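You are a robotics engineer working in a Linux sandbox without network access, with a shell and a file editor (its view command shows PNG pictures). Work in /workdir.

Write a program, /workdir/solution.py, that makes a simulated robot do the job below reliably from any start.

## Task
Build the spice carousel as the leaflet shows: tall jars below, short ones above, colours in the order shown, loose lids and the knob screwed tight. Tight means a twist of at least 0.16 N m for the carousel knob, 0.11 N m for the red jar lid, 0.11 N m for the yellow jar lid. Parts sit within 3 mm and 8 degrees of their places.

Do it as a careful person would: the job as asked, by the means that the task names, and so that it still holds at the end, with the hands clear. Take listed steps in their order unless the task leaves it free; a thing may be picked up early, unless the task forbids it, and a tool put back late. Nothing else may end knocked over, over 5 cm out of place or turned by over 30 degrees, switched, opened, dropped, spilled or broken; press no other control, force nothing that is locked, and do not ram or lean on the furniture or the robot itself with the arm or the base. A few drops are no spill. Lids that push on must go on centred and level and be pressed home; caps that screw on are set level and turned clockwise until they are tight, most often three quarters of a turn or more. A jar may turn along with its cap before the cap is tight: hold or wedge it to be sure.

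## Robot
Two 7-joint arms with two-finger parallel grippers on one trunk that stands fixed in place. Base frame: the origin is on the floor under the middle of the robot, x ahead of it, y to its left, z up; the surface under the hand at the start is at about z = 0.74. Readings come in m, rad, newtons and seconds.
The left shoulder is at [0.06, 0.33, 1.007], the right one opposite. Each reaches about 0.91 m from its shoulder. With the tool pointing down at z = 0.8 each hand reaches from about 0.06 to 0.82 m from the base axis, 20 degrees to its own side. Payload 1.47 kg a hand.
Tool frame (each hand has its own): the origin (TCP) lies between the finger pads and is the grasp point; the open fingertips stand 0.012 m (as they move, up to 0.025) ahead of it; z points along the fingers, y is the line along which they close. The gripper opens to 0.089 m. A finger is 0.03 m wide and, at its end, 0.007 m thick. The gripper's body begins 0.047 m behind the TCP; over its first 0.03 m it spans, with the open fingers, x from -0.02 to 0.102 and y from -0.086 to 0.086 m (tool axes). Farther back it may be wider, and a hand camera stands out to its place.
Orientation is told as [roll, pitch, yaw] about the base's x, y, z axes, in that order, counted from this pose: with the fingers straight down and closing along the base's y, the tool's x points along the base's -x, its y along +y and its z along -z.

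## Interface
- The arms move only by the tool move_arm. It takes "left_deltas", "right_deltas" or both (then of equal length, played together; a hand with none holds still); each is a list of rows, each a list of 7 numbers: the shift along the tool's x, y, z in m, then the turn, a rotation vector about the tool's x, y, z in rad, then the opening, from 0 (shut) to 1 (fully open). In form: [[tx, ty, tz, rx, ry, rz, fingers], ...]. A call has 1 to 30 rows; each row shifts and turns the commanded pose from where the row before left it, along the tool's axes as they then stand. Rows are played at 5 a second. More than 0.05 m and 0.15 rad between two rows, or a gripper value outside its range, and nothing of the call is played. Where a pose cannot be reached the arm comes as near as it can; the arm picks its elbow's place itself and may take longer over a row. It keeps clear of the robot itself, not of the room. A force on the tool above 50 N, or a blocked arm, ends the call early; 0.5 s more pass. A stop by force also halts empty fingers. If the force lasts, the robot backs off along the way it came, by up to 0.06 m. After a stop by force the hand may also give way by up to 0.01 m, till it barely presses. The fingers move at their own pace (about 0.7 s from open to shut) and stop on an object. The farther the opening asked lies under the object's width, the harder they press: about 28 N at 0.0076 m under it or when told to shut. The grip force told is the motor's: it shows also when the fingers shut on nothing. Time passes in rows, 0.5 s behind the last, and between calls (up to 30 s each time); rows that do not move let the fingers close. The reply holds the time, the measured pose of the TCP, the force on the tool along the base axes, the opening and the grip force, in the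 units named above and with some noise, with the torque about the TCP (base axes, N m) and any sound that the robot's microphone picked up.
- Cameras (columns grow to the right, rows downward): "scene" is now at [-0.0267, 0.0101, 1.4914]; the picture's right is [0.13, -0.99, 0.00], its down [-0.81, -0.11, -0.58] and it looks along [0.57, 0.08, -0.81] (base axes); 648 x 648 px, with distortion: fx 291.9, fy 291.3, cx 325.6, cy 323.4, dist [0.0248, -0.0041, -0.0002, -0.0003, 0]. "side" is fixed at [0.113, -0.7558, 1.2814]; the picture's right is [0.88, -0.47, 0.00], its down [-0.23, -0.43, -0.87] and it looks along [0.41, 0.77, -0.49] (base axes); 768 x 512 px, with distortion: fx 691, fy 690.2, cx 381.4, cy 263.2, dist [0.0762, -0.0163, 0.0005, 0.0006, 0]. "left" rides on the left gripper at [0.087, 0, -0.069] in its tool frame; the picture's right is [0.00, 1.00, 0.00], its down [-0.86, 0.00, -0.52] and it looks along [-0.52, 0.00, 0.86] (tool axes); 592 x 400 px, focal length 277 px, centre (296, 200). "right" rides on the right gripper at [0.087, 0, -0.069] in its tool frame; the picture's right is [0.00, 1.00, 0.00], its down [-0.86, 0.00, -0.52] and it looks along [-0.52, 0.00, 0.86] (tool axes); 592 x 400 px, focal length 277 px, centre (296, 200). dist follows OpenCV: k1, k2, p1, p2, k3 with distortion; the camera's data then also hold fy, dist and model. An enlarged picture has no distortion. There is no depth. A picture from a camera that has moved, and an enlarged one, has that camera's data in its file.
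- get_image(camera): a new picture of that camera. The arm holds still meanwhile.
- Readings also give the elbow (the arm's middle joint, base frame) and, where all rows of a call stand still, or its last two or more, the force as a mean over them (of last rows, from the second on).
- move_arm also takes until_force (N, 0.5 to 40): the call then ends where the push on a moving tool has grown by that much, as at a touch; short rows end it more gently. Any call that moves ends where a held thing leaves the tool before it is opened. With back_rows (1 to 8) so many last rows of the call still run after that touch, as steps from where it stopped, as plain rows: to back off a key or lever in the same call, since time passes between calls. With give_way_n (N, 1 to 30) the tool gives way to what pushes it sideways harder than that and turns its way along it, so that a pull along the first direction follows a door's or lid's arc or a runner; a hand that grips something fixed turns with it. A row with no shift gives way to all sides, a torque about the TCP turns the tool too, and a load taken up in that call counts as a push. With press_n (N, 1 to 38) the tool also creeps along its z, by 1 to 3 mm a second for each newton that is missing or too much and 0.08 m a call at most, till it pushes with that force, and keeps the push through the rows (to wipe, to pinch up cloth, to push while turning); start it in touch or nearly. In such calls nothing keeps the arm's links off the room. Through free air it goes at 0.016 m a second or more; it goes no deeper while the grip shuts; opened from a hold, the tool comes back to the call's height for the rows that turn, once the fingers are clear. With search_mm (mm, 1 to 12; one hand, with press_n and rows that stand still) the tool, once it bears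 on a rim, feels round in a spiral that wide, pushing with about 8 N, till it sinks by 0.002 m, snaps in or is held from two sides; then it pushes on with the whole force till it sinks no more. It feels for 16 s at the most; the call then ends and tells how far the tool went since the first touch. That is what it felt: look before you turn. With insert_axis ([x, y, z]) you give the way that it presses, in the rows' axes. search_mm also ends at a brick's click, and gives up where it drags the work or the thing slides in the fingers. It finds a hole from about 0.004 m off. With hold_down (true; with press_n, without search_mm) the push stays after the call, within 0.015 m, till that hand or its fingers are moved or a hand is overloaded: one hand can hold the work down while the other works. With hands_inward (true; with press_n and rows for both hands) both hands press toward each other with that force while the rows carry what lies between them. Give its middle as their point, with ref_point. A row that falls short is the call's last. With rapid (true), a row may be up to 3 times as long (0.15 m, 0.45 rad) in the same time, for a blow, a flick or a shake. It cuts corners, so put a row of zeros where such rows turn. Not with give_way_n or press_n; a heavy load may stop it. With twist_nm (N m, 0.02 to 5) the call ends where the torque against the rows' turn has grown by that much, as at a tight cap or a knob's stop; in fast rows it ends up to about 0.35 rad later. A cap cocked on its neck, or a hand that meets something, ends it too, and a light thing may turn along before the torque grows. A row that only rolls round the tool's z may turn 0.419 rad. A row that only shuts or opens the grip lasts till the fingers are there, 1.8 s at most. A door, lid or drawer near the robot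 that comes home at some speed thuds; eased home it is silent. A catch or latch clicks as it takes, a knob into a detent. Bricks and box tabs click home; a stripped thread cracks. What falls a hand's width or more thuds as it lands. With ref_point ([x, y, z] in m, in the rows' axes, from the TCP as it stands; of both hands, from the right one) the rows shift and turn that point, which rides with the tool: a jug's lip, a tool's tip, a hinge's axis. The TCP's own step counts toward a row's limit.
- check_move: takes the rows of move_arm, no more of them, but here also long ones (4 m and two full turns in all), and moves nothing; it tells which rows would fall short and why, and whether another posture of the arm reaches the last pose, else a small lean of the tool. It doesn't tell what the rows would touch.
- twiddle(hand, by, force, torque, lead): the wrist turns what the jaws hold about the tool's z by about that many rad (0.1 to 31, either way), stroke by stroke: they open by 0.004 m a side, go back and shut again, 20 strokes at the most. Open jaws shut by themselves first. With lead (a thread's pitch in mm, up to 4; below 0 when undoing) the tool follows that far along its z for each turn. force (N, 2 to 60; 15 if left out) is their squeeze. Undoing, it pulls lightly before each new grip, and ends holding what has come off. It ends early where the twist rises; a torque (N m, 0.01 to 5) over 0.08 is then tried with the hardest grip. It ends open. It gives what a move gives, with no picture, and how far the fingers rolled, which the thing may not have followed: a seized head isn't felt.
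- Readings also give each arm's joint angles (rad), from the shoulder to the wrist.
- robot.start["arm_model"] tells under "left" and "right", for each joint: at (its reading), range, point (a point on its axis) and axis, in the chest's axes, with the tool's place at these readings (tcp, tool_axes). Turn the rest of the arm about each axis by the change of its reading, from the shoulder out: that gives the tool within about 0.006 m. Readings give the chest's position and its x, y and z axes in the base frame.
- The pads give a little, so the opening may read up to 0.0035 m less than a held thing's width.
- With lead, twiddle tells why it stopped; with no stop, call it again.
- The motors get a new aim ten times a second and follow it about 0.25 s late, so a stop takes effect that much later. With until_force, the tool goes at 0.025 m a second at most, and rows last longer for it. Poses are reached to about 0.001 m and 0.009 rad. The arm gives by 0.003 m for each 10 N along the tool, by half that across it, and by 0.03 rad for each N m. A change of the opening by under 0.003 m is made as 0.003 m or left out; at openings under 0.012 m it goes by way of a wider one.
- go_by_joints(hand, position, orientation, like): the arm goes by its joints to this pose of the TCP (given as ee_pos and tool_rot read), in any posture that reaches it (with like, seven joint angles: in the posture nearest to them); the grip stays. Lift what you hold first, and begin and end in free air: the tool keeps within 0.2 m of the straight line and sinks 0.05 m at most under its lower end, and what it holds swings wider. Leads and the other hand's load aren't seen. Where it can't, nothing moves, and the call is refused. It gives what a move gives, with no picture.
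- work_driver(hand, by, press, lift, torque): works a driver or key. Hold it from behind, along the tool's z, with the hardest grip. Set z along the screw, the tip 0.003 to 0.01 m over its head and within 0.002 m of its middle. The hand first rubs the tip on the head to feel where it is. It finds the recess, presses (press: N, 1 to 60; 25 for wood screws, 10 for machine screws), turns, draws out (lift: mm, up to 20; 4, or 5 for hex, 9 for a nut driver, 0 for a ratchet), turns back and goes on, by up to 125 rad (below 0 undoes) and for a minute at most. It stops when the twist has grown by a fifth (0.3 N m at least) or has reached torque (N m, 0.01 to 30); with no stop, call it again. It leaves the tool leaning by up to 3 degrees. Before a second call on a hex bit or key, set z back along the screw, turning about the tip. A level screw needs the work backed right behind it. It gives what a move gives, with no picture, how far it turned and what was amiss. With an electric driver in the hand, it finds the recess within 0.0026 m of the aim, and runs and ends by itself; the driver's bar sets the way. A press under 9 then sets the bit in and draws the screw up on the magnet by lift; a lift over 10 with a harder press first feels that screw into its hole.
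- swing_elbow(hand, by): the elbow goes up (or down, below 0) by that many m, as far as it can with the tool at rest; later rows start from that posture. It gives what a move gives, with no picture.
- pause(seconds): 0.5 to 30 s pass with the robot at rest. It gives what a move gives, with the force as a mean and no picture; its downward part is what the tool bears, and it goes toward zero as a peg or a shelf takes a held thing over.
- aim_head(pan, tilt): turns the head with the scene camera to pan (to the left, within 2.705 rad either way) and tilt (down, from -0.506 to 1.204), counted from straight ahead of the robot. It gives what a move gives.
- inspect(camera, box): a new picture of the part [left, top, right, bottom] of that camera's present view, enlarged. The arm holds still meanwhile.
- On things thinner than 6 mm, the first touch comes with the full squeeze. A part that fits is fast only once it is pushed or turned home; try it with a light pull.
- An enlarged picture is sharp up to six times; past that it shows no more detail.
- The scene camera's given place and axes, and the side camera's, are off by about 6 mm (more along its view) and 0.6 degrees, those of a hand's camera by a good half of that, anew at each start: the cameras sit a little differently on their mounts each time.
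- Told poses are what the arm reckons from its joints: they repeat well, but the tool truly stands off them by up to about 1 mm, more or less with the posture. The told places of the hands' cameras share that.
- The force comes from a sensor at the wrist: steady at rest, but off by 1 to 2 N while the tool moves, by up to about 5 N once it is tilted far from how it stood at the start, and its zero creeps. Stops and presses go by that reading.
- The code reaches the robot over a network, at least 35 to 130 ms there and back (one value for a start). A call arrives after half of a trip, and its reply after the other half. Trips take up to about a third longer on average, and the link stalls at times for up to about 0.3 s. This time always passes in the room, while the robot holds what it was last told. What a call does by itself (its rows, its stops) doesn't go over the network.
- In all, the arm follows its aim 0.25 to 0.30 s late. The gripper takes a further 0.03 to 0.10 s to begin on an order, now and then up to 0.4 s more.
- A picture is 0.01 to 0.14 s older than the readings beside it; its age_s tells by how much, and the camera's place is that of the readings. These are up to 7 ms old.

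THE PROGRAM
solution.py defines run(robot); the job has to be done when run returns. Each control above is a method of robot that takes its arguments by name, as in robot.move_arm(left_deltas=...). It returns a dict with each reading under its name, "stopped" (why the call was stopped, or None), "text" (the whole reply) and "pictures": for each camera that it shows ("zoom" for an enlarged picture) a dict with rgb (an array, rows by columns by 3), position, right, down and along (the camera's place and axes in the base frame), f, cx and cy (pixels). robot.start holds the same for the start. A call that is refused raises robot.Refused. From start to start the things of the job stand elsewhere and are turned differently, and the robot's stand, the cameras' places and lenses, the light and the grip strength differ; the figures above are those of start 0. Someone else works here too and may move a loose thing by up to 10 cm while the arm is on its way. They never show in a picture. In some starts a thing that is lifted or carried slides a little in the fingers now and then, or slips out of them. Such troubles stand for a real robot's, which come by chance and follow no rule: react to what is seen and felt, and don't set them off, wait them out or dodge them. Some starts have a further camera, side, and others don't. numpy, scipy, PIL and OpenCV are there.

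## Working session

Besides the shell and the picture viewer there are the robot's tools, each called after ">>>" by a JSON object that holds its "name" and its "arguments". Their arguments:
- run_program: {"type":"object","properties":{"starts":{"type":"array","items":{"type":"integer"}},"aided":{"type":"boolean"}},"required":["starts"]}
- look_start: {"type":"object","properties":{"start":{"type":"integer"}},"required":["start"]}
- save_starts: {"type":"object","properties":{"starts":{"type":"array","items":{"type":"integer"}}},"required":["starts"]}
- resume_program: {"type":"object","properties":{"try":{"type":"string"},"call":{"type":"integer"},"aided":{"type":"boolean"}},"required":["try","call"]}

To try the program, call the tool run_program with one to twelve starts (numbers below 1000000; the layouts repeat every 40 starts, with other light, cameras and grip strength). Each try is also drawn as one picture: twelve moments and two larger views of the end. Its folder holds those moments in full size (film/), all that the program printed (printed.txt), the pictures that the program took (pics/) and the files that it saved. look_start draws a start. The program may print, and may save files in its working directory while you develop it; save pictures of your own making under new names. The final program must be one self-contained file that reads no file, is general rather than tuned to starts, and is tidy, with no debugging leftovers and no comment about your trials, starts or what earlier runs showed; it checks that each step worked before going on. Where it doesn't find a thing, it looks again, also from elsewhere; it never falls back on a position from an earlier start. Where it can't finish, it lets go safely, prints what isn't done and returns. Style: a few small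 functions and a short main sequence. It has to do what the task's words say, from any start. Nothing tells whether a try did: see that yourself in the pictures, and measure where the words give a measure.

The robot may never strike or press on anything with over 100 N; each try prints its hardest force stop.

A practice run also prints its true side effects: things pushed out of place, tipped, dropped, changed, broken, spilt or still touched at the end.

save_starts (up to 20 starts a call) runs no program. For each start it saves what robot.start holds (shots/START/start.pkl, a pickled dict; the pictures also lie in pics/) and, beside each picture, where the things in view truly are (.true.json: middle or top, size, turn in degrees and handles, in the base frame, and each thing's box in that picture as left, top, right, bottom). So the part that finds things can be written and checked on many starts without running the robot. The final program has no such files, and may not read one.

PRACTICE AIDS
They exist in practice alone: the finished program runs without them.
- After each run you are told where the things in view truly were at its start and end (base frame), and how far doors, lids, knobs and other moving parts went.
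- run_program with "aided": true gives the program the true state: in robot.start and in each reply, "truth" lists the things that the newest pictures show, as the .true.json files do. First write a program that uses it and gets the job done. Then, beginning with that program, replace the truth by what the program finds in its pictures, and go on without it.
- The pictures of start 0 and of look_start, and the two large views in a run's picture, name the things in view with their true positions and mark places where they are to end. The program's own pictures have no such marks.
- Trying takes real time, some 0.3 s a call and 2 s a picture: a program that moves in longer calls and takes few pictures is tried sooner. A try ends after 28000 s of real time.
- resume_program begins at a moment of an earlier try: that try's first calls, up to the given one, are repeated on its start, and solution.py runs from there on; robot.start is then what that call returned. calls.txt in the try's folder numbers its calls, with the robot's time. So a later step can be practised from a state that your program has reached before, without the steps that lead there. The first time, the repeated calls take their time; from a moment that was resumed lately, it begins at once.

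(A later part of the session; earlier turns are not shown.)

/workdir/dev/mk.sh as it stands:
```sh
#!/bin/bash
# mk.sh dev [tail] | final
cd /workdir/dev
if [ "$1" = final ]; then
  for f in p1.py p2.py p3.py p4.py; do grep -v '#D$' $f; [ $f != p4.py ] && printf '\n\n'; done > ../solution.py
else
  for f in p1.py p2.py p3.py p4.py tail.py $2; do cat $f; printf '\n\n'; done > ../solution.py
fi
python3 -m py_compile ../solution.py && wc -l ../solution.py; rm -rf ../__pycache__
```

```bash
cd /workdir; cat dev/p3.py
```

```text
# ---------------------------------------------------------------- the bench

SURVEY = ((0.50, 0.30, -2.2, 0.2), (0.56, 0.36, -1.3, 0.55), (0.60, 0.17, -0.2, 0.55),
          (0.44, 0.17, 0.0, 0.55), (0.45, 0.42, 0.1, 0.55), (0.60, 0.38, 1.0, 0.55))   # x, y, heading, tilt
BUILT_IN = np.array([0.004, 0.004, 0.001, 0.02, 0.02, 1e-5])
IN_HAND = np.array([0.003, 0.003, 0.003, 0.05, 0.05, 1e-5])


class Bench:
    """What stands where on the table, and the two arms that work there."""

    def __init__(self, robot, foot, parts):
        readings = dict(robot.start)
        self.arms = [Arm(robot, readings, name) for name in ("left", "right")]
        self.foot, self.loose, self.built = foot, list(parts), [foot]
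        self.typical = self.leaflet = self.clutter = self.area = None

    @property
    def things(self):
        return self.built + self.loose

    def obstacles(self, fixed=(), without=(), points=()):
        fixed = [t for t in (*self.built, *fixed) if t not in without]
        return Obstacles(np.vstack([self.leaflet, self.clutter, *points] + [t.skin for t in fixed]),
                         [t for t in self.loose if t not in (*fixed, *without)])

    def partner(self, arm):
        return self.arms[arm is self.arms[0]]

    def travel(self, arm, end, within=0.002):
        """Goes to a pose over all that stands between, no higher than need be."""
        other, start = self.partner(arm), arm.pose
        obstacles = self.obstacles(without=[arm.load], points=[hand_skin(other.pose, other.gap)])
        for top in np.arange(min(start[0][2], end[0][2]), 1.12, 0.015):
            a, b = (raised(pose, max(top - pose[0][2], 0)) for pose in (start, end))
            flight = arm.flight(a, b)
            if obstacles.passable([a, *flight], max(arm.opening, arm.gap), arm):
                break
        arm.play(line(start, a) * int(top > start[0][2]) + flight + line(b, end) * int(top > end[0][2]))
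        arm.settle_at(end, within)

    def clear_above(self, arm, pose):
        """The lowest pose over this one at which the hand is clear of everything."""
        obstacles = self.obstacles(without=[arm.load])
        while not obstacles.passable([pose], arm.gap if arm.load else OPEN, arm) and pose[0][2] < 1.1:
            pose = raised(pose, 0.01)
        return pose

    def park(self, arm):
        if not arm.is_parked:
            self.travel(arm, arm.rest, 0.01)


# ---------------------------------------------------------------- looking

def sweep(bench, shift):
    """Takes pictures of the whole table with both hands."""
    views = []
    for (x, y, heading, tilt), arm in product(SURVEY, bench.arms):
        arm.opening = OPEN
        pose = np.array([x + shift, 0.04 + y * arm.side + shift, 1.05]), attitude(heading * arm.side, tilt)
        arm.play(arm.flight(arm.pose, pose))
        views.append(arm.look())
    return views


def survey(bench):
    """Calibrates the hand cameras and finds all parts."""
    views, cameras = [arm.look() for arm in bench.arms], [arm.camera for arm in bench.arms]
    large = [t for t in bench.things if t.kind in ("foot", "tray")]
    for shift in (0.0, 0.04, -0.04):
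        views += sweep(bench, shift)
        bench.typical = calibrate(views, cameras)
        if not (missing := search(large, views, [], bench.typical)):
            bench.leaflet = leaflet_points(views, bench.foot)
            if not (missing := search([t for t in bench.loose if t not in large], views, large, bench.typical, bench.leaflet)):
                break
    else:
        raise Trouble("can't find the " + ", the ".join(map(str, missing)))
    standing = [t for t in bench.things if t.tilt < 0.01]
    fit(standing, views, STANDING, bench.things, (0.002, 0.001), cameras)
    bench.area = cv2.convexHull(np.float32([t.p[:2] for t in standing]))
    edge = max(bench.foot.p[1] + 0.49, *(t.skin[:, 1].max() + 0.004 for t in bench.loose))
    bench.clutter = np.mgrid[0.3:0.9:0.012, 0:0.25:0.012, 0:1].reshape(3, -1).T + [0, edge, MAT + 0.04]


def resurvey(bench):
    """Looks for all loose things afresh."""
    views, missing = [], bench.loose
    for shift in (0.0, 0.04, -0.04):
        views += sweep(bench, shift)
        check_carousel(bench, views)
        missing = [t for t in missing if not confirm(bench, t, views)]
        if missing:
            missing = search(missing, views, [t for t in bench.things if t not in missing], bench.typical, bench.leaflet)
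        if not missing:
            return
    raise Trouble("can't find the " + ", the ".join(map(str, missing)))


def confirm(bench, thing, views):
    """Refits a loose thing where it is thought to be. Tells whether it is there."""
    others = [t for t in bench.things if t is not thing]
    found = thing.moved(np.r_[thing.p[:2], MAT], rot(bearing(thing.R[:, 0]) * UP))
    share = fit([found], views, STANDING, others)[0] if thing.tilt < 0.03 and thing.p[2] < MAT + 0.004 else 0
    if share < 0.75 * bench.typical:
        share, found = locate(thing, views, others, 0.8 * bench.typical)
    log("   confirm", thing, round(share / bench.typical, 2), (found.middle - thing.middle) * 1000, round(found.tilt, 3), colour_of(found, views, others))  #D
    look_alikes = thing.is_jar or thing.kind == "lid"
    if share < 0.6 * bench.typical or look_alikes and colour_of(found, views, others) not in (thing.colour, None):
        return False
    thing.place(found.p, found.R)
    return True


def refit(bench, part, views, hidden_by=()):
    """Measures where a part of the carousel is."""
    before = part.p  #D
    share = fit([part], views, STANDING if part is bench.foot else BUILT_IN, [*bench.things, *hidden_by])[0]
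    log("   refit", part, round(share / bench.typical, 2), (part.p - before) * 1000, part.p, part.R[:2, 2], round(bearing(part.R[:, 0]), 3))  #D
    if share < 0.45 * bench.typical:
        raise Trouble(f"the {part} isn't where it should be")


def check_carousel(bench, views, base=None, hidden_by=()):
    """Measures the top tray with its jars, or the foot before there is one, and then the jar that is the base."""
    top = ([bench.foot] + [t for t in bench.built if t.kind == "tray"])[-1]
    refit(bench, top, views, hidden_by)
    rod = top.at(0.02)
    for part in bench.built:
        if not part.is_jar:
            part.place(part.p + (rod - part.at(0.02)) * [1, 1, 0], part.R)
    if base is not None and base.is_jar:
        refit(bench, base, views, hidden_by)


def check_load(bench, arm, view):
    """Measures how the thing lies in the hand, and returns it so."""
    if arm.gap < arm.hold.width - 0.005:
        raise Trouble(f"the {arm.load} has slipped out of the hand")
    expected, held = (arm.hold.carried(arm.load, arm.pose) for _ in range(2))
    share = fit([held], [view], IN_HAND)[0]
    log("   in hand", round(share / bench.typical, 2), (held.p - expected.p) @ arm.pose[1] * 1000, swing_from(expected.R[:, 2], held.R[:, 2]) @ arm.pose[1], arm.gap)  #D
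    return expected


# ---------------------------------------------------------------- choosing how

def ways(bench, thing, seat):
    """Ways to take a thing and set it on a seat, best first."""
    ghost, crew, found = seat.ghost(thing), seat.crew, []
    rise = seat.entry + (0.07 if thing.is_jar else 0.01)
    here, there = bench.obstacles(fixed=[thing]), bench.obstacles(without=[thing])
    holds, arms = ([crew.hold], [crew.turner]) if crew else (HOLDS[thing.kind][:seat.holds], bench.arms)
    for (rank, hold), arm in product(enumerate(holds), arms):
        if takes := stances(arm, hold, thing, hold.width + 0.013, here):
            puts = [Stance(0, crew.start, [])] if crew else stances(arm, hold, ghost, hold.width + 0.006, there, rise=rise)
            extra = 0.04 * rank + 0.3 * np.linalg.norm(thing.p - arm.shoulder) + 0.05 * arm.is_parked
            found += [Way(take.cost + put.cost + extra, arm, hold, take, put) for take, put in product(takes, puts)]
    return sorted(found, key=lambda way: way.cost)


def workable(bench, options, seat):
    """The first of these ways that the robot says it can follow."""
    for way in options[:25]:
        bench.park(bench.partner(way.arm))
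        take, put = way.take.pose, way.put.pose
        if way.arm.reaches([raised(take, 0.08), take, raised(take, 0.08), raised(put, seat.entry + 0.01), put]):
            return way


def free_spots(bench, thing, keep_clear):
    """Places on the mat for a thing to wait, the roomiest and handiest first."""
    others = np.vstack([t.skin[::3] for t in bench.things if t is not thing] + [bench.leaflet[::19], *keep_clear])
    others, radius, scored, spots = others[others[:, 2] < MAT + 0.1, :2], thing.shape.r.max(), [], []
    for spot in np.mgrid[0.36:0.86:0.02, -0.4:0.5:0.02].reshape(2, -1).T:
        free = np.linalg.norm(others - spot, axis=1).min() - radius
        on_mat = cv2.pointPolygonTest(bench.area, tuple(spot), True) > radius - 0.01
        if free > 0.015 and on_mat and np.linalg.norm(spot - bench.foot.p[:2]) > 0.125 + radius:
            scored.append((min(free, 0.05) - 0.08 * np.linalg.norm(spot - [0.5, 0.3 * thing.p[1]]), spot))
    for _, spot in sorted(scored, key=lambda s: -s[0]):
        if all(np.linalg.norm(spot - s) > 0.05 for s in spots) and np.linalg.norm(spot - thing.p[:2]) > 0.03:
            spots.append(spot)
    return spots[:12]


def leads_on(bench, thing, ghost, seat):
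    """Whether a thing that waited as ghost could go on from there to its seat, or at least be stood up."""
    bench.loose[bench.loose.index(thing)] = ghost
    upright = Seat(ghost.moved(np.r_[ghost.middle[:2], MAT]))
    options = ways(bench, ghost, seat) or ghost.tilt > 0.5 and ways(bench, ghost, upright)
    bench.loose[bench.loose.index(ghost)] = thing
    return bool(options)


def set_aside(bench, thing, seat=None, keep_clear=(), depth=0):
    """Moves a thing, or what hems it in, to a free spot, from which it can go on to seat if that is given."""
    poses = [resting(thing, 0, 0)]
    if thing.tilt > 0.5:
        poses += [resting(thing, 1.47 if thing.kind == "knob" else 1.57, yaw) for yaw in (np.pi, 2.4, -2.4)]
    for crowded, pose, spot in product((False, True), poses, free_spots(bench, thing, keep_clear)):
        stop = Seat(pose.moved(pose.p + np.r_[spot - pose.middle[:2], 0], pose.R))
        if any(stop.base.holds(t.skin, 0.01).any() for t in bench.things if t is not thing):
            continue
        options = [w for w in ways(bench, thing, stop) if not w.put.blockers and (crowded and depth < 2 or not w.take.blockers)]
        if options and (seat is None or leads_on(bench, thing, stop.base, seat)) and (way := workable(bench, options, stop)):
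            log("set aside", thing, thing.middle, "->", stop.base.middle, round(stop.base.tilt, 1), *way.take.blockers)  #D
            if way.take.blockers:
                return set_aside(bench, way.take.blockers[0], None, [hand_skin(way.take.pose, OPEN), *keep_clear], depth + 1)
            return carry(bench, thing, stop, way)
    raise Trouble(f"no way to move the {thing}")


def prepare(bench, thing, seat):
    """Makes a way from the thing to its seat, setting it or other things aside where need be."""
    for _ in range(8):
        way = workable(bench, ways(bench, thing, seat), seat)
        if way is None:
            set_aside(bench, thing, seat)
        elif blockers := way.take.blockers + way.put.blockers:
            set_aside(bench, blockers[0], None, [hand_skin(s.pose, OPEN) for s in (way.take, way.put)])
        else:
            return way
    raise Trouble(f"no way to bring the {thing}")


# ---------------------------------------------------------------- handling

def straddle(arm, thing, pose, opening):
    """Comes straight down round a thing."""
    arm.opening = opening
    arm.settle_at((np.r_[pose[0][:2], arm.pose[0][2]], pose[1]), 0.001)
    if arm.touch(pose) and arm.pose[0][2] > pose[0][2] + 0.003:
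        raise Trouble(f"the hand met something on its way down to the {thing}")
    arm.settle_at(pose)


def take(bench, thing, way):
    """Takes the thing up after a close look. Returns False, with the hand empty, if it has to be planned anew."""
    arm, hold, views = way.arm, way.hold, []
    log("take", thing, thing.middle, arm.name, "hold", HOLDS[thing.kind].index(hold), "head", round(heading_of(way.take.pose[1]), 2), round(heading_of(way.put.pose[1]), 2), "cost", round(way.take.cost, 2), round(way.put.cost, 2))  #D
    arm.opening = OPEN
    for turn in (-0.5, 0.5) * int(thing.tilt > 0.01):
        R = attitude(bearing(thing.p - arm.shoulder) + turn, 0.55)
        bench.travel(arm, bench.clear_above(arm, (thing.middle + 0.11 * UP - 0.06 * level(heading_of(R)), R)), 0.01)
        views.append(arm.look())
    bench.travel(arm, bench.clear_above(arm, raised(way.take.pose, 0.05)))
    if not confirm(bench, thing, views + [arm.look()]):
        raise Trouble(f"the {thing} isn't where it was")
    spins = hold.spin(thing, way.take.pose) + np.array([0, -0.13, 0.13])
    found = [s for s in stances(arm, hold, thing, hold.width + 0.011, bench.obstacles(fixed=[thing]), spins) if not s.blockers]
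    if not found:
        return False
    straddle(arm, thing, found[0].pose, hold.width + 0.012)
    arm.grip(hold.width)
    p, R = arm.origin = arm.pose
    arm.load, arm.hold = thing, Hold((thing.p - p) @ R * [1, 0, 1] + hold.p * [0, 1, 0], R.T @ thing.R, hold.width)
    arm.go(bench.clear_above(arm, raised(arm.pose, 0.03)))
    return True


def lower(bench, arm, seat, planned):
    """Leads the held thing down on to its seat after a close look, and leaves the fingers shut."""
    thing = arm.load
    for _ in range(4):
        above = raised(arm.hold.like(seat.ghost(thing), planned), seat.entry)
        aside = (thing.shape.r.max() + 0.025) * level(bearing(above[0] - arm.shoulder) + arm.side * 2.0)
        bench.travel(arm, bench.clear_above(arm, shifted(above, aside * (seat.base in bench.built))))
        view = arm.look()
        held = check_load(bench, arm, view)
        thing.place(held.p, held.R)
        if seat.base in bench.built:
            check_carousel(bench, [view], seat.base)
        pose = arm.hold.like(seat.ghost(thing), planned)
        bench.travel(arm, raised(pose, seat.entry), 0.0004)
        for force in (7, 12, 12):
            met = arm.touch(raised(pose, -0.0015), force)
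            log("   lowered", met, (arm.pose[0] - pose[0]) * 1000, arm["ft_force"])  #D
            if arm.pose[0][2] < pose[0][2] + 0.003:
                return
            if arm.pose[0][2] > pose[0][2] + seat.entry - 0.013:
                break
        arm.go(raised(pose, seat.entry + 0.01))
    raise Trouble(f"the {thing} doesn't go on to its seat")


def release(bench, arm):
    """Opens the fingers a little and lifts the hand clear."""
    if arm.load:
        left = arm.hold.carried(arm.load, arm.pose)
        arm.load.place(left.p, left.R)
    arm.load = None
    arm.fingers(max(arm.opening, arm.gap + 0.007))
    arm.go(bench.clear_above(arm, raised(arm.pose, 0.05)))
    arm.fingers(OPEN)


def carry(bench, thing, seat, way):
    """Takes the thing to a free spot."""
    if take(bench, thing, way):
        lower(bench, way.arm, seat, way.put.pose)
        release(bench, way.arm)
        if not confirm(bench, thing, [way.arm.look()]):
            raise Trouble(f"the {thing} didn't stay where it was put")


def bring(bench, thing, seat):
    """Takes the thing and sets it on its seat. Returns the arm, which still holds it."""
    for _ in range(4):
        way = prepare(bench, thing, seat)
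        if take(bench, thing, way):
            lower(bench, way.arm, seat, way.put.pose)
            return way.arm
    raise Trouble(f"can't get hold of the {thing}")
```

```bash
cd /workdir; cat dev/p4.py dev/tail.py
```

```text
# ---------------------------------------------------------------- the job

ROD_TOP = 0.171
HEIGHTS = {"ring": 0.018, "lower tray": 0.026, "sleeve": 0.056, "upper tray": 0.126, "knob": 0.156}   # over the foot's underside
THREADS = {"lid": (0.003, 0.003), "knob": (0.00125, 0.0075)}       # pitch, and depth from set on to seated
TIGHT = 0.26
TRIES = 3


def sits_at(thing, place):
    return np.linalg.norm(thing.p - place) < 0.0035 and thing.tilt < 0.1


def install(bench, thing, seat, fall=0.0):
    """Brings a part to its seat in the carousel, lets go, and checks that it sits there."""
    if not sits_at(thing, seat.ghost(thing).p - fall * UP):
        arm = bring(bench, thing, seat)
        release(bench, arm)
        thing.place(seat.ghost(thing).p - fall * UP, thing.R)
        refit(bench, thing, [arm.look()])
    if not sits_at(thing, seat.ghost(thing).p - fall * UP):
        raise Trouble(f"the {thing} doesn't sit in its place")
    bench.loose.remove(thing)
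    bench.built.append(thing)


def thread_on(bench, part, height):
    """Puts a part on the rod. The ring slides down the last bit, since the rod leaves the hand no room there."""
    fall = 0.019 * (part.kind == "ring")
    seat = Seat(bench.foot, (height + fall) * UP, ROD_TOP + 0.005 - height - fall, holds=1 if part.kind == "ring" else 2)
    install(bench, part, seat, fall)


def pocket(tray, jar):
    return Seat(tray, POCKET_CIRCLE * level(COLOURS.index(jar.colour) * np.pi / 3) + 0.005 * UP)


def way_round(bench, tray, angle):
    """The best way to swing a jar, and with it the tray, by this angle."""
    near, around, options = bench.obstacles(), bench.obstacles(without=[tray, *tray.riders]), []
    for jar, arm in product(tray.riders, bench.arms):
        for hold in HOLDS[jar.kind][:4]:
            for start in stances(arm, hold, jar, hold.width + 0.009, near):
                poses = [swung(start.pose, tray.p, angle * t) for t in (0.5, 1)]
                cost = start.cost + around.judge(arm, poses, hold.width)[0] + arm.strain(raised(poses[1], 0.05))
                options.append((cost + 0.2 * arm.is_parked, jar, arm, hold, start.pose, poses))
    for cost, jar, arm, hold, pose, poses in sorted(options, key=lambda option: option[0])[:10]:
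        bench.park(bench.partner(arm))
        if cost < np.inf and arm.reaches([raised(pose, 0.05), pose, *poses, raised(poses[1], 0.05)]):
            return jar, arm, hold, pose


def turn_tray(bench, tray, angle, within):
    """Turns a tray on the rod by swinging one of its jars round."""
    goal = bearing(tray.R[:, 0]) + angle
    for _ in range(9):
        rest = wrap(goal - bearing(tray.R[:, 0]))
        if abs(rest) < within:
            return
        steps = [rest / np.ceil(abs(rest) / most) for most in (1.35, 0.6)]
        step, way = next(((s, way) for s in steps if (way := way_round(bench, tray, s))), (0, None))
        if way is None:
            break
        jar, arm, hold, pose = way
        log("turn", round(step, 3), "by", jar, arm.name, HOLDS[jar.kind].index(hold))  #D
        arm.opening = OPEN
        bench.travel(arm, bench.clear_above(arm, raised(pose, 0.05)))
        check_carousel(bench, [arm.look()], jar)
        straddle(arm, jar, hold.like(jar, pose), hold.width + 0.008)
        arm.grip(hold.width)
        arm.play(arc(arm.pose, tray.p, step + 0.015 * np.sign(step)))
        tray.place(tray.p, rot(step * UP) @ tray.R)
        release(bench, arm)
        check_carousel(bench, [arm.look()])
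    raise Trouble("the tray doesn't turn as it should")


def fill(bench, tray, jars):
    """Stands the jars in the tray's pockets, the handiest first, and turns the tray where a pocket is out of reach."""
    def cost(jar):
        seated = sits_at(jar, pocket(tray, jar).ghost(jar).p)
        return 0 if seated else min([way.cost for way in ways(bench, jar, pocket(tray, jar))], default=np.inf)

    def turn_to_front(jar):
        return wrap(bearing([0.06, 0.2 * np.sign(jar.p[1]), 0] - tray.p) - bearing(pocket(tray, jar).ghost(jar).p - tray.p))

    while waiting := [jar for jar in jars if jar not in tray.riders]:
        if not tray.riders:
            first = min(waiting, key=lambda jar: jar.tilt)
            tray.place(tray.p, tray.R @ rot(round(turn_to_front(first) / (np.pi / 3)) * np.pi / 3 * UP))
        costs = {jar: cost(jar) for jar in waiting}
        jar = min(waiting, key=costs.get)
        log("costs", *(f"{j.colour} {c:.2f}" for j, c in costs.items()))  #D
        if costs[jar] > 1.5 and tray.riders:
            jar = min(waiting, key=lambda jar: abs(turn_to_front(jar)))
            turn_tray(bench, tray, turn_to_front(jar), 0.4)
        install(bench, jar, pocket(tray, jar))
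        jar.R = tray.R
        tray.riders.append(jar)


def screw(arm, thing, start, sweep, width):
    """Turns a lid or knob clockwise, stroke by stroke, till it is tight. Returns how far it went."""
    pitch, depth = THREADS[thing.kind]
    turned, snug, centre = 0.0, False, thing.at(thing.shape.height)
    while turned / (2 * np.pi) * pitch < depth + 0.004:
        arm.opening, pose = width + 0.005, raised(start, -min(turned / (2 * np.pi) * pitch, depth))
        arm.play([arm.pose] + arc(arm.pose, centre, wrap(heading_of(pose[1]) - heading_of(arm.pose[1])), step=0.14))
        arm.settle_at(pose, 0.0007)
        arm.opening, idle = 0.0, arm.twist(centre)
        if not snug:
            stroke = arc(arm.pose, centre, -sweep, -sweep / (2 * np.pi) * pitch, step=0.11)
            snug = arm.play([arm.pose] + stroke, expect_stop=True, twist_nm=0.12)
        else:
            for _ in range(int(sweep / 0.03)):
                arm.play([arm.pose, swung(arm.pose, centre, -0.03)])
                log("     step", round(arm.twist(centre) - idle, 3), round(heading_of(arm.pose[1]), 3))  #D
                if not 0.05 < arm.twist(centre) - idle < TIGHT:
                    break
            snug = arm.twist(centre) - idle > 0.05
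        arm.check_grip(width)
        turned += wrap(heading_of(pose[1]) - heading_of(arm.pose[1]))
        log("   stroke", round(turned, 2), snug, round(arm.twist(centre) - idle, 3), arm["ft_force"], arm.gap, round(arm.pose[0][2], 4))  #D
        if arm.twist(centre) - idle >= TIGHT:
            arm.fingers(width + 0.005)
            return turned
    raise Trouble(f"the {thing} doesn't come tight")


def gather_crew(bench, tray, jar, lid):
    """Chooses how the two hands will work on a lid, clears their room and turns the jar to them."""
    for _ in range(5):
        top = lid.moved(jar.at(jar.shape.height - (0.012 if lid in bench.loose else 0.014)), jar.R)
        for crew in crews(bench.arms, tray, jar, top, bench.obstacles(without=[lid, tray, *tray.riders]))[:12]:
            for arm in bench.arms:
                bench.park(arm)
            if (crew.turner.reaches([raised(crew.start, 0.05), crew.start, swung(crew.start, top.p, -crew.sweep)])
                    and crew.holder.reaches([backed_off(crew.steady, 0.11), crew.steady])):
                break
        else:
            break
        log("crew", round(crew.cost, 2), crew.turner.name, "turn", round(crew.turn, 2), "hold", HOLDS["lid"].index(crew.hold), "sweep", round(crew.sweep, 2), *crew.blockers)  #D
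        if not crew.blockers:
            turn_tray(bench, tray, crew.turn, 0.06)
            return crew
        set_aside(bench, crew.blockers[0], None, [hand_skin(backed_off(crew.steady, d), OPEN) for d in (0, 0.05, 0.1)])
    raise Trouble(f"no way for two hands to work on the {jar}")


def steady(bench, arm, jar, planned):
    """Takes hold of a jar from the side, as it stands in its pocket."""
    grip = min(STEADYING[jar.kind], key=lambda g: np.linalg.norm(g.R[:, 2] - planned[1][2]))
    arm.opening = 0.06
    bench.travel(arm, backed_off(grip.like(jar, planned), 0.11))
    arm.settle_at(backed_off(grip.like(jar, planned), 0.05), 0.001)
    seen, across = jar.moved(jar.p, jar.R), arm.pose[1][:, 1]
    share = fit([seen], [arm.look()], BUILT_IN, [t for t in bench.things if t is not jar])[0]
    log("   steady sees", round(share / bench.typical, 2), (seen.p - jar.p) * 1000, seen.R[:2, 2])  #D
    if share < 0.45 * bench.typical:
        raise Trouble(f"the {jar} isn't where it should be")
    pose = shifted(grip.like(jar, planned), (seen.middle - jar.middle) @ across * across)
    arm.opening = 0.053
    arm.settle_at(backed_off(pose, 0.03), 0.0007)
    if arm.touch(pose):
        raise Trouble(f"the hand met something on its way to the {jar}")
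    arm.settle_at(pose)
    arm.fingers(0.0)
    for _ in range(4):
        if arm.gap > 0.045:                                   # it has closed on the pocket's rim
            arm.fingers(0.054)
            arm.settle_at(pose := raised(pose, 0.001))
            arm.fingers(0.0)
    log("   steadied", arm.gap, arm["ft_force"], arm.pose[0])  #D
    arm.check_grip(0.042)


def cap(bench, tray, jar, lid):
    """Sets the lid on its jar and screws it tight, while the other hand holds the jar."""
    crew = gather_crew(bench, tray, jar, lid)
    turner, holder = crew.turner, crew.holder
    if lid in bench.loose:
        bring(bench, lid, Seat(jar, (jar.shape.height - 0.009) * UP, 0.016, crew=crew))
        start, top = turner.pose, turner.hold.carried(lid, turner.pose)
        turner.play(arc(start, top.p, -crew.sweep, -0.0005))
        turner.load, jar.kind = None, jar.kind.split()[-1]
        bench.loose.remove(lid)
        turner.fingers(0.048)
    else:
        bench.travel(turner, bench.clear_above(turner, raised(crew.start, 0.04)))
        check_carousel(bench, [turner.look()], jar)
        top = lid.moved(jar.at(jar.shape.height - 0.012), jar.R)
        straddle(turner, lid, start := crew.hold.like(top, crew.start), 0.048)
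    steady(bench, holder, jar, crew.steady)
    turned = screw(turner, top, start, crew.sweep, 0.043)
    log("tight after", round(turned, 2))  #D
    holder.fingers(0.053)
    holder.go(backed_off(holder.pose, 0.11))
    bench.park(holder)
    release(bench, turner)
    check_carousel(bench, [turner.look()], jar)


def side_view(bench):
    """A picture of the whole carousel from the front."""
    arm = min(bench.arms, key=lambda arm: arm.is_parked)
    bench.park(bench.partner(arm))
    heading = bearing(bench.foot.p - arm.shoulder)
    bench.travel(arm, bench.clear_above(arm, (bench.foot.at(0.2) - 0.16 * level(heading), attitude(heading, 1.3))), 0.01)
    return arm.look()


def align(bench, lower, upper):
    """Turns the upper tray till each colour stands over its own."""
    for _ in range(5):
        view = side_view(bench)
        for tray in (lower, upper):
            refit(bench, tray, [view])
        offset = wrap(bearing(lower.R[:, 0]) - bearing(upper.R[:, 0]))
        log("offset", round(offset, 3))  #D
        if abs(offset) < 0.025:
            return
        turn_tray(bench, upper, offset, 0.02)
    raise Trouble("the trays don't stay in line")


def screw_knob(bench, knob):
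    """Sets the knob on the rod and screws it tight."""
    if knob in bench.loose:
        arm = bring(bench, knob, Seat(bench.foot, (HEIGHTS["knob"] + 0.0075) * UP, 0.016, holds=3))
        arm.play(arc(arm.pose, bench.foot.p, -0.3))
        release(bench, arm)
        bench.loose.remove(knob)
        bench.built.append(knob)
    obstacles, options = bench.obstacles(without=[knob]), []
    for arm, hold in product(bench.arms, HOLDS["knob"][:3]):
        poses = [hold.tool(knob, spin) for spin in SPINS]
        costs = [obstacles.judge(arm, [raised(pose, h) for h in (0, -0.008)], 0.04)[0] + arm.strain(raised(pose, 0.04)) for pose in poses]
        cost, k, sweep = best_stroke(np.array(costs) / 8, (3, 6, 9, 11))
        options.append((cost + 0.02 * arm.is_parked, arm, hold, poses[k], sweep))
    for cost, arm, hold, start, sweep in sorted(options, key=lambda option: option[0]):
        bench.park(bench.partner(arm))
        if cost < np.inf and arm.reaches([raised(start, 0.05), *(swung(start, knob.p, -sweep * t) for t in (0, 0.5, 1))]):
            break
    else:
        raise Trouble("no way to turn the knob")
    log("knob", arm.name, HOLDS["knob"].index(hold), sweep)  #D
    bench.travel(arm, bench.clear_above(arm, raised(start, 0.04)))
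    check_carousel(bench, [arm.look()])
    knob.place(knob.p, np.eye(3))
    straddle(arm, knob, start := hold.like(knob, start), hold.width + 0.01)
    turned = screw(arm, knob, start, sweep, hold.width)
    log("tight after", round(turned, 2))  #D
    release(bench, arm)


def recover(bench):
    """Puts back what a hand still holds, clears both hands and looks over the table again."""
    for arm in bench.arms:
        if arm.load and arm.gap > arm.hold.width - 0.005:
            arm.go(bench.clear_above(arm, arm.pose))
            bench.travel(arm, raised(arm.origin, 0.03))
            arm.touch(arm.origin)
        release(bench, arm)
        bench.park(arm)
    resurvey(bench)


def attempt(bench, step, *parts):
    """Does a step, and starts it afresh if something goes wrong. Tells whether it is done."""
    for tries in range(TRIES):
        try:
            if tries:
                recover(bench)
            step(bench, *parts)
            return True
        except Trouble as trouble:
            print(f"Trouble: {trouble}")
    return False


def run(robot):
    foot, knob, *trays = (Thing(kind, "wood") for kind in ("foot", "knob", "tray", "tray"))
    ring, sleeve = Thing("ring", "white"), Thing("sleeve", "white")
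    lids = [Thing("lid", colour) for colour in ("yellow", "red", "red")]
    tall = [Thing("open tall" if colour in ("red", "yellow") else "tall", colour) for colour in COLOURS]
    short = [Thing("open short" if colour == "red" else "short", colour) for colour in COLOURS]
    bench = Bench(robot, foot, [ring, sleeve, knob, *trays, *lids, *tall, *short])
    if not resumed(bench, trays):  #D
     if not attempt(bench, survey):
        return print("Not done: the carousel isn't begun.")
    lower_tray, upper_tray = trays if RESUME else sorted(trays, key=lambda tray: -tray.p[1])
    steps = [("glide ring", thread_on, ring, HEIGHTS["ring"]),
             ("lower tray", thread_on, lower_tray, HEIGHTS["lower tray"]),
             ("tall jars", fill, lower_tray, tall),
             ("yellow lid", cap, lower_tray, tall[1], lids[0]),
             ("tall red jar's lid", cap, lower_tray, tall[0], lids[1]),
             ("sleeve", thread_on, sleeve, HEIGHTS["sleeve"]),
             ("upper tray", thread_on, upper_tray, HEIGHTS["upper tray"]),
             ("short jars", fill, upper_tray, short),
             ("short red jar's lid", cap, upper_tray, short[0], lids[2]),
             ("colours over each other", align, lower_tray, upper_tray),
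             ("knob", screw_knob, knob),
             ("last check of the colours", align, lower_tray, upper_tray)]
    for i, (name, *step) in enumerate(steps):
        if not checkpoint(bench, i, name, lower_tray, upper_tray): continue  #D
        if not attempt(bench, *step):
            print("Not done:", ", ".join(name for name, *_ in steps[i:]))
            return  #D
            break
    for arm in bench.arms:
        bench.park(arm)
import pickle, time, base64, zlib
np.set_printoptions(suppress=True, linewidth=200, precision=4)
RESUME = None
STOP_AT = 99
DEV = dict(calls=0, pics=[], t0=time.time(), all=None)
def log(*a):
    print(f"[{DEV['calls']}/{len(DEV['pics']) - 1}]", *[np.round(x, 1) if isinstance(x, np.ndarray) and x.size == 3 and abs(x).max() > 1.6 else x for x in a], flush=True)
def note(arm, reply):
    extra = [l[:200] for l in reply['text'].split('\n') if not l.startswith(('clock', 'left_', 'right_', 'chest', 'head pan', 'left joints', 'right joints', 'stopped'))]
    extra = [l for l in extra if l.strip() and 'until_force' not in l and 'twist' not in l]
    if extra: print('   !', DEV['calls'], arm.name, extra)
def keep(arm, view, picture):
    DEV['pics'].append((DEV['calls'], arm.name, view.tool_p, view.tool_R, view.gap, {k: picture[k] for k in ('f', 'cx', 'cy')}, arm.camera.mount.copy(), arm.camera.mat.copy()))
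    pickle.dump(DEV['pics'], open('pics.pkl', 'wb'))
class Counted:
    def __init__(self, robot): self.r = robot; self.start = robot.start; self.Refused = robot.Refused
    def __getattr__(self, name):
        def call(**kw):
            DEV['calls'] += 1
            return getattr(self.r, name)(**kw)
        return call
def dump(bench, step, trays):
    A = DEV['all']
    return dict(step=step, calls=DEV['calls'], trays=[A.index(t) for t in trays], things=[(t.kind, t.colour, t.p.tolist(), t.R.tolist(), [A.index(r) for r in t.riders]) for t in A],
                loose=[A.index(t) for t in bench.loose], built=[A.index(t) for t in bench.built], typical=float(bench.typical),
                leaflet=bench.leaflet.tolist(), edge=float(bench.clutter[0, 1]), area=bench.area.tolist(), readings={k: v for k, v in bench.arms[0].readings.items() if k.startswith(('left_', 'right_'))},
                arms=[(a.camera.mount.tolist(), a.camera.mat.tolist(), a.opening) for a in bench.arms])
def restore(bench, S):
    A = DEV['all']
    for t, (kind, colour, p, R, riders) in zip(A, S['things']):
        t.kind, t.p, t.R, t.riders = kind, np.array(p), np.array(R), [A[i] for i in riders]
    bench.loose, bench.built, bench.typical = [A[i] for i in S['loose']], [A[i] for i in S['built']], S['typical']
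    bench.leaflet, bench.area = np.array(S['leaflet']), np.float32(S['area'])
    bench.clutter = np.mgrid[0.3:0.9:0.012, 0:0.25:0.012, 0:1].reshape(3, -1).T + [0, S['edge'], MAT + 0.04]
    bench.arms[0].readings.update(S['readings'])
    for a, (m, c, o) in zip(bench.arms, S['arms']): a.camera.mount, a.camera.mat, a.opening = np.array(m), np.array(c), o
def resumed(bench, trays):
    DEV['all'] = bench.things
    if RESUME:
        restore(bench, RESUME); DEV['calls'] = RESUME['calls']; trays[:] = [DEV['all'][i] for i in RESUME['trays']]
    return bool(RESUME)
def checkpoint(bench, i, name, *trays):
    if RESUME and i < RESUME['step'] or i >= STOP_AT: return False
    print(f"== {i} {name} call {DEV['calls']} clock {bench.arms[0].readings.get('clock')} real {time.time() - DEV['t0']:.0f}")
    pickle.dump(dump(bench, i, trays), open(f'state{i}.pkl', 'wb'))
    return True
_run = run
def run(robot): _run(Counted(robot))
```

```bash
cd /workdir; cut -c1-190 runs/033_start0/printed.txt | grep -v stroke | head -70; ls runs/033_start0; nproc; dev/mk.sh dev
```

```text
== 9 colours over each other call 704 clock 1122.2 real 553
[706/0]    refit wood tray 0.83 [-0.1068  1.2236 -0.7919] [0.6238 0.0887 0.7727] [-0.0017  0.0059] 3.135
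[706/0]    refit wood tray 0.77 [ 0.5882  0.6373 -0.59  ] [0.6243 0.088  0.8719] [-0.0047  0.009 ] -2.394
[706/0] offset -0.754
[707/0] turn -0.754 by black short jar left 2
[709/1]    refit wood tray 1.0 [ 0.4085  0.2436 -0.0891] [0.6247 0.0882 0.8718] [0.0046 0.001 ] -2.391
[709/1]    refit black short jar 1.1 [ 0.1859  0.1477 -0.2429] [0.6118 0.1448 0.8767] [-0.0059 -0.003 ] -2.391
[719/2]    refit wood tray 0.91 [-1.7  0.1  0.3] [0.623  0.0883 0.8721] [ 0.0184 -0.003 ] 3.136
[721/3]    refit wood tray 0.86 [ 0.1843  0.201  -0.2513] [0.6236 0.0884 0.7724] [-0.005  -0.0001] 3.113
[721/3]    refit wood tray 0.74 [ 0.1329 -0.0114  0.5699] [0.6231 0.0883 0.8727] [0.0003 0.0007] 3.135
[721/3] offset -0.022
== 10 knob call 721 clock 1147.5 real 568
[722/3] set aside wood knob [0.4929 0.0379 0.7606] -> [ 0.48   -0.02    0.7613] 1.5
[722/3] take wood knob [0.4929 0.0379 0.7606] left hold 5 head -3.13 -1.57 cost 0.54 0.23
[729/6]    confirm wood knob 0.91 [ 5.8 -0.1  0.2] 1.44 wood
[738/7]    in hand 1.13 [-1.7  0.9  0.7] [ 0.0078  0.     -0.0015] 0.0588
[743/7]    lowered False [ 0.1084 -0.0118  0.1415] [-0.4  1.6  4.2]
[747/8]    confirm wood knob 0.7 [ 1.3  5.8 -2.8] 1.544 wood
[748/8] set aside wood knob [ 0.4814 -0.0142  0.7587] -> [0.48   0.     0.7613] 1.5
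[748/8] take wood knob [ 0.4814 -0.0142  0.7587] left hold 5 head -1.64 -1.57 cost 0.09 0.23
   ! 753 left ['left hand out of reach, approached as far as the arm can: row 17 (row 17: joint 1 at its end (1 is at the shoulder); short by 0.004 m and 0.087 rad)']
   ! 754 left ['left hand out of reach, approached as far as the arm can: row 1 (row 1: joint 1 at its end (1 is at the shoulder); short by 0.003 m and 0.087 rad)']
   ! 755 left ['left hand out of reach, approached as far as the arm can: row 1 (row 1: joint 1 at its end (1 is at the shoulder); short by 0.003 m and 0.087 rad)']
   ! 756 left ['left hand out of reach, approached as far as the arm can: row 1 (row 1: joint 1 at its end (1 is at the shoulder); short by 0.003 m and 0.07 rad)']
Trouble: the left arm falls short
   ! 758 left ['left hand out of reach, approached as far as the arm can: row 1 (row 1: joint 1 at its end (1 is at the shoulder); short by 0.008 m and 0.0 rad)']
   ! 760 left ['left hand out of reach, approached as far as the arm can: row 1 (row 1: joint 1 at its end (1 is at the shoulder); short by 0.007 m and 0.0 rad)']
[789/22]    refit wood tray 0.74 [ 0.1891  0.5339 -0.2187] [0.6233 0.0889 0.8725] [-0.0006  0.    ] 3.139
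[789/22]    confirm wood knob 0.62 [-0.9  2.8  0. ] 1.465 wood
[791/22] take wood knob [ 0.4806 -0.0114  0.7587] right hold 0 head -3.22 0.52 cost 0.24 0.0
[797/25]    confirm wood knob 0.85 [0.6 1.8 2.2] 1.43 wood
[809/26]    in hand 1.04 [-0.882  -0.2207  0.5906] [0.0009 0.0032 0.0009] 0.0325
[809/26]    refit wood tray 0.75 [0.2807 0.3013 0.4352] [0.6236 0.0892 0.8729] [ 0.0084 -0.0029] 3.138
[814/26]    lowered True [ 0.7 -0.5  2.1] [-0.1  0.4  1.2]
[819/26] knob right 0 2.356194490192345
[821/27]    refit wood tray 0.74 [-0.0312 -0.2431 -0.2425] [0.6236 0.0889 0.8727] [ 0.0057 -0.0097] 3.135
[885/27]      step 0.127 -4.511
[886/27]      step 0.127 -4.543
[887/27]      step 0.154 -4.576
[888/27]      step 0.195 -4.599
[889/27]      step 0.119 -4.628
[890/27]      step 0.257 -4.66
[891/27]      step 0.227 -4.686
[892/27]      step 0.276 1.565
[893/27] tight after 37.5
== 11 last check of the colours call 896 clock 1505.5 real 786
[898/28]    refit wood tray 0.75 [ 0.4 -1.7 -0.1] [0.6242 0.087  0.7723] [-0.0045 -0.0058] 3.103
[898/28]    refit wood tray 0.78 [-0.0333 -0.8004 -0.6159] [0.6235 0.0881 0.872 ] [-0.0085 -0.0019] -3.132
[898/28] offset -0.049
[899/28] turn -0.049 by yellow short jar right 2
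[901/29]    refit wood tray 0.92 [-0.1291  0.319   0.395 ] [0.6234 0.0884 0.8724] [ 0.0003 -0.0217] 3.138
[901/29]    refit yellow short jar 1.0 [ 0.6852 -0.5144  0.3322] [0.5941 0.0382 0.8765] [-0.0084 -0.0168] 3.137
[912/30]    refit wood tray 0.91 [-0.2594 -0.0737  0.293 ] [0.6232 0.0884 0.8727] [-0.0028 -0.0013] 3.084
[914/31]    refit wood tray 0.82 [-0.1 -1.9  0.4] [0.6231 0.0866 0.7727] [ 0.0053 -0.0065] 3.097
[914/31]    refit wood tray 0.79 [ 0.932   0.2602 -1.4325] [0.6241 0.0886 0.8713] [-0.0195  0.0024] 3.087
[914/31] offset 0.01
calls.txt
film
film.png
pics
pics.pkl
printed.txt
solution.py
state10.pkl
state11.pkl
state9.pkl
2
1493 ../solution.py
```

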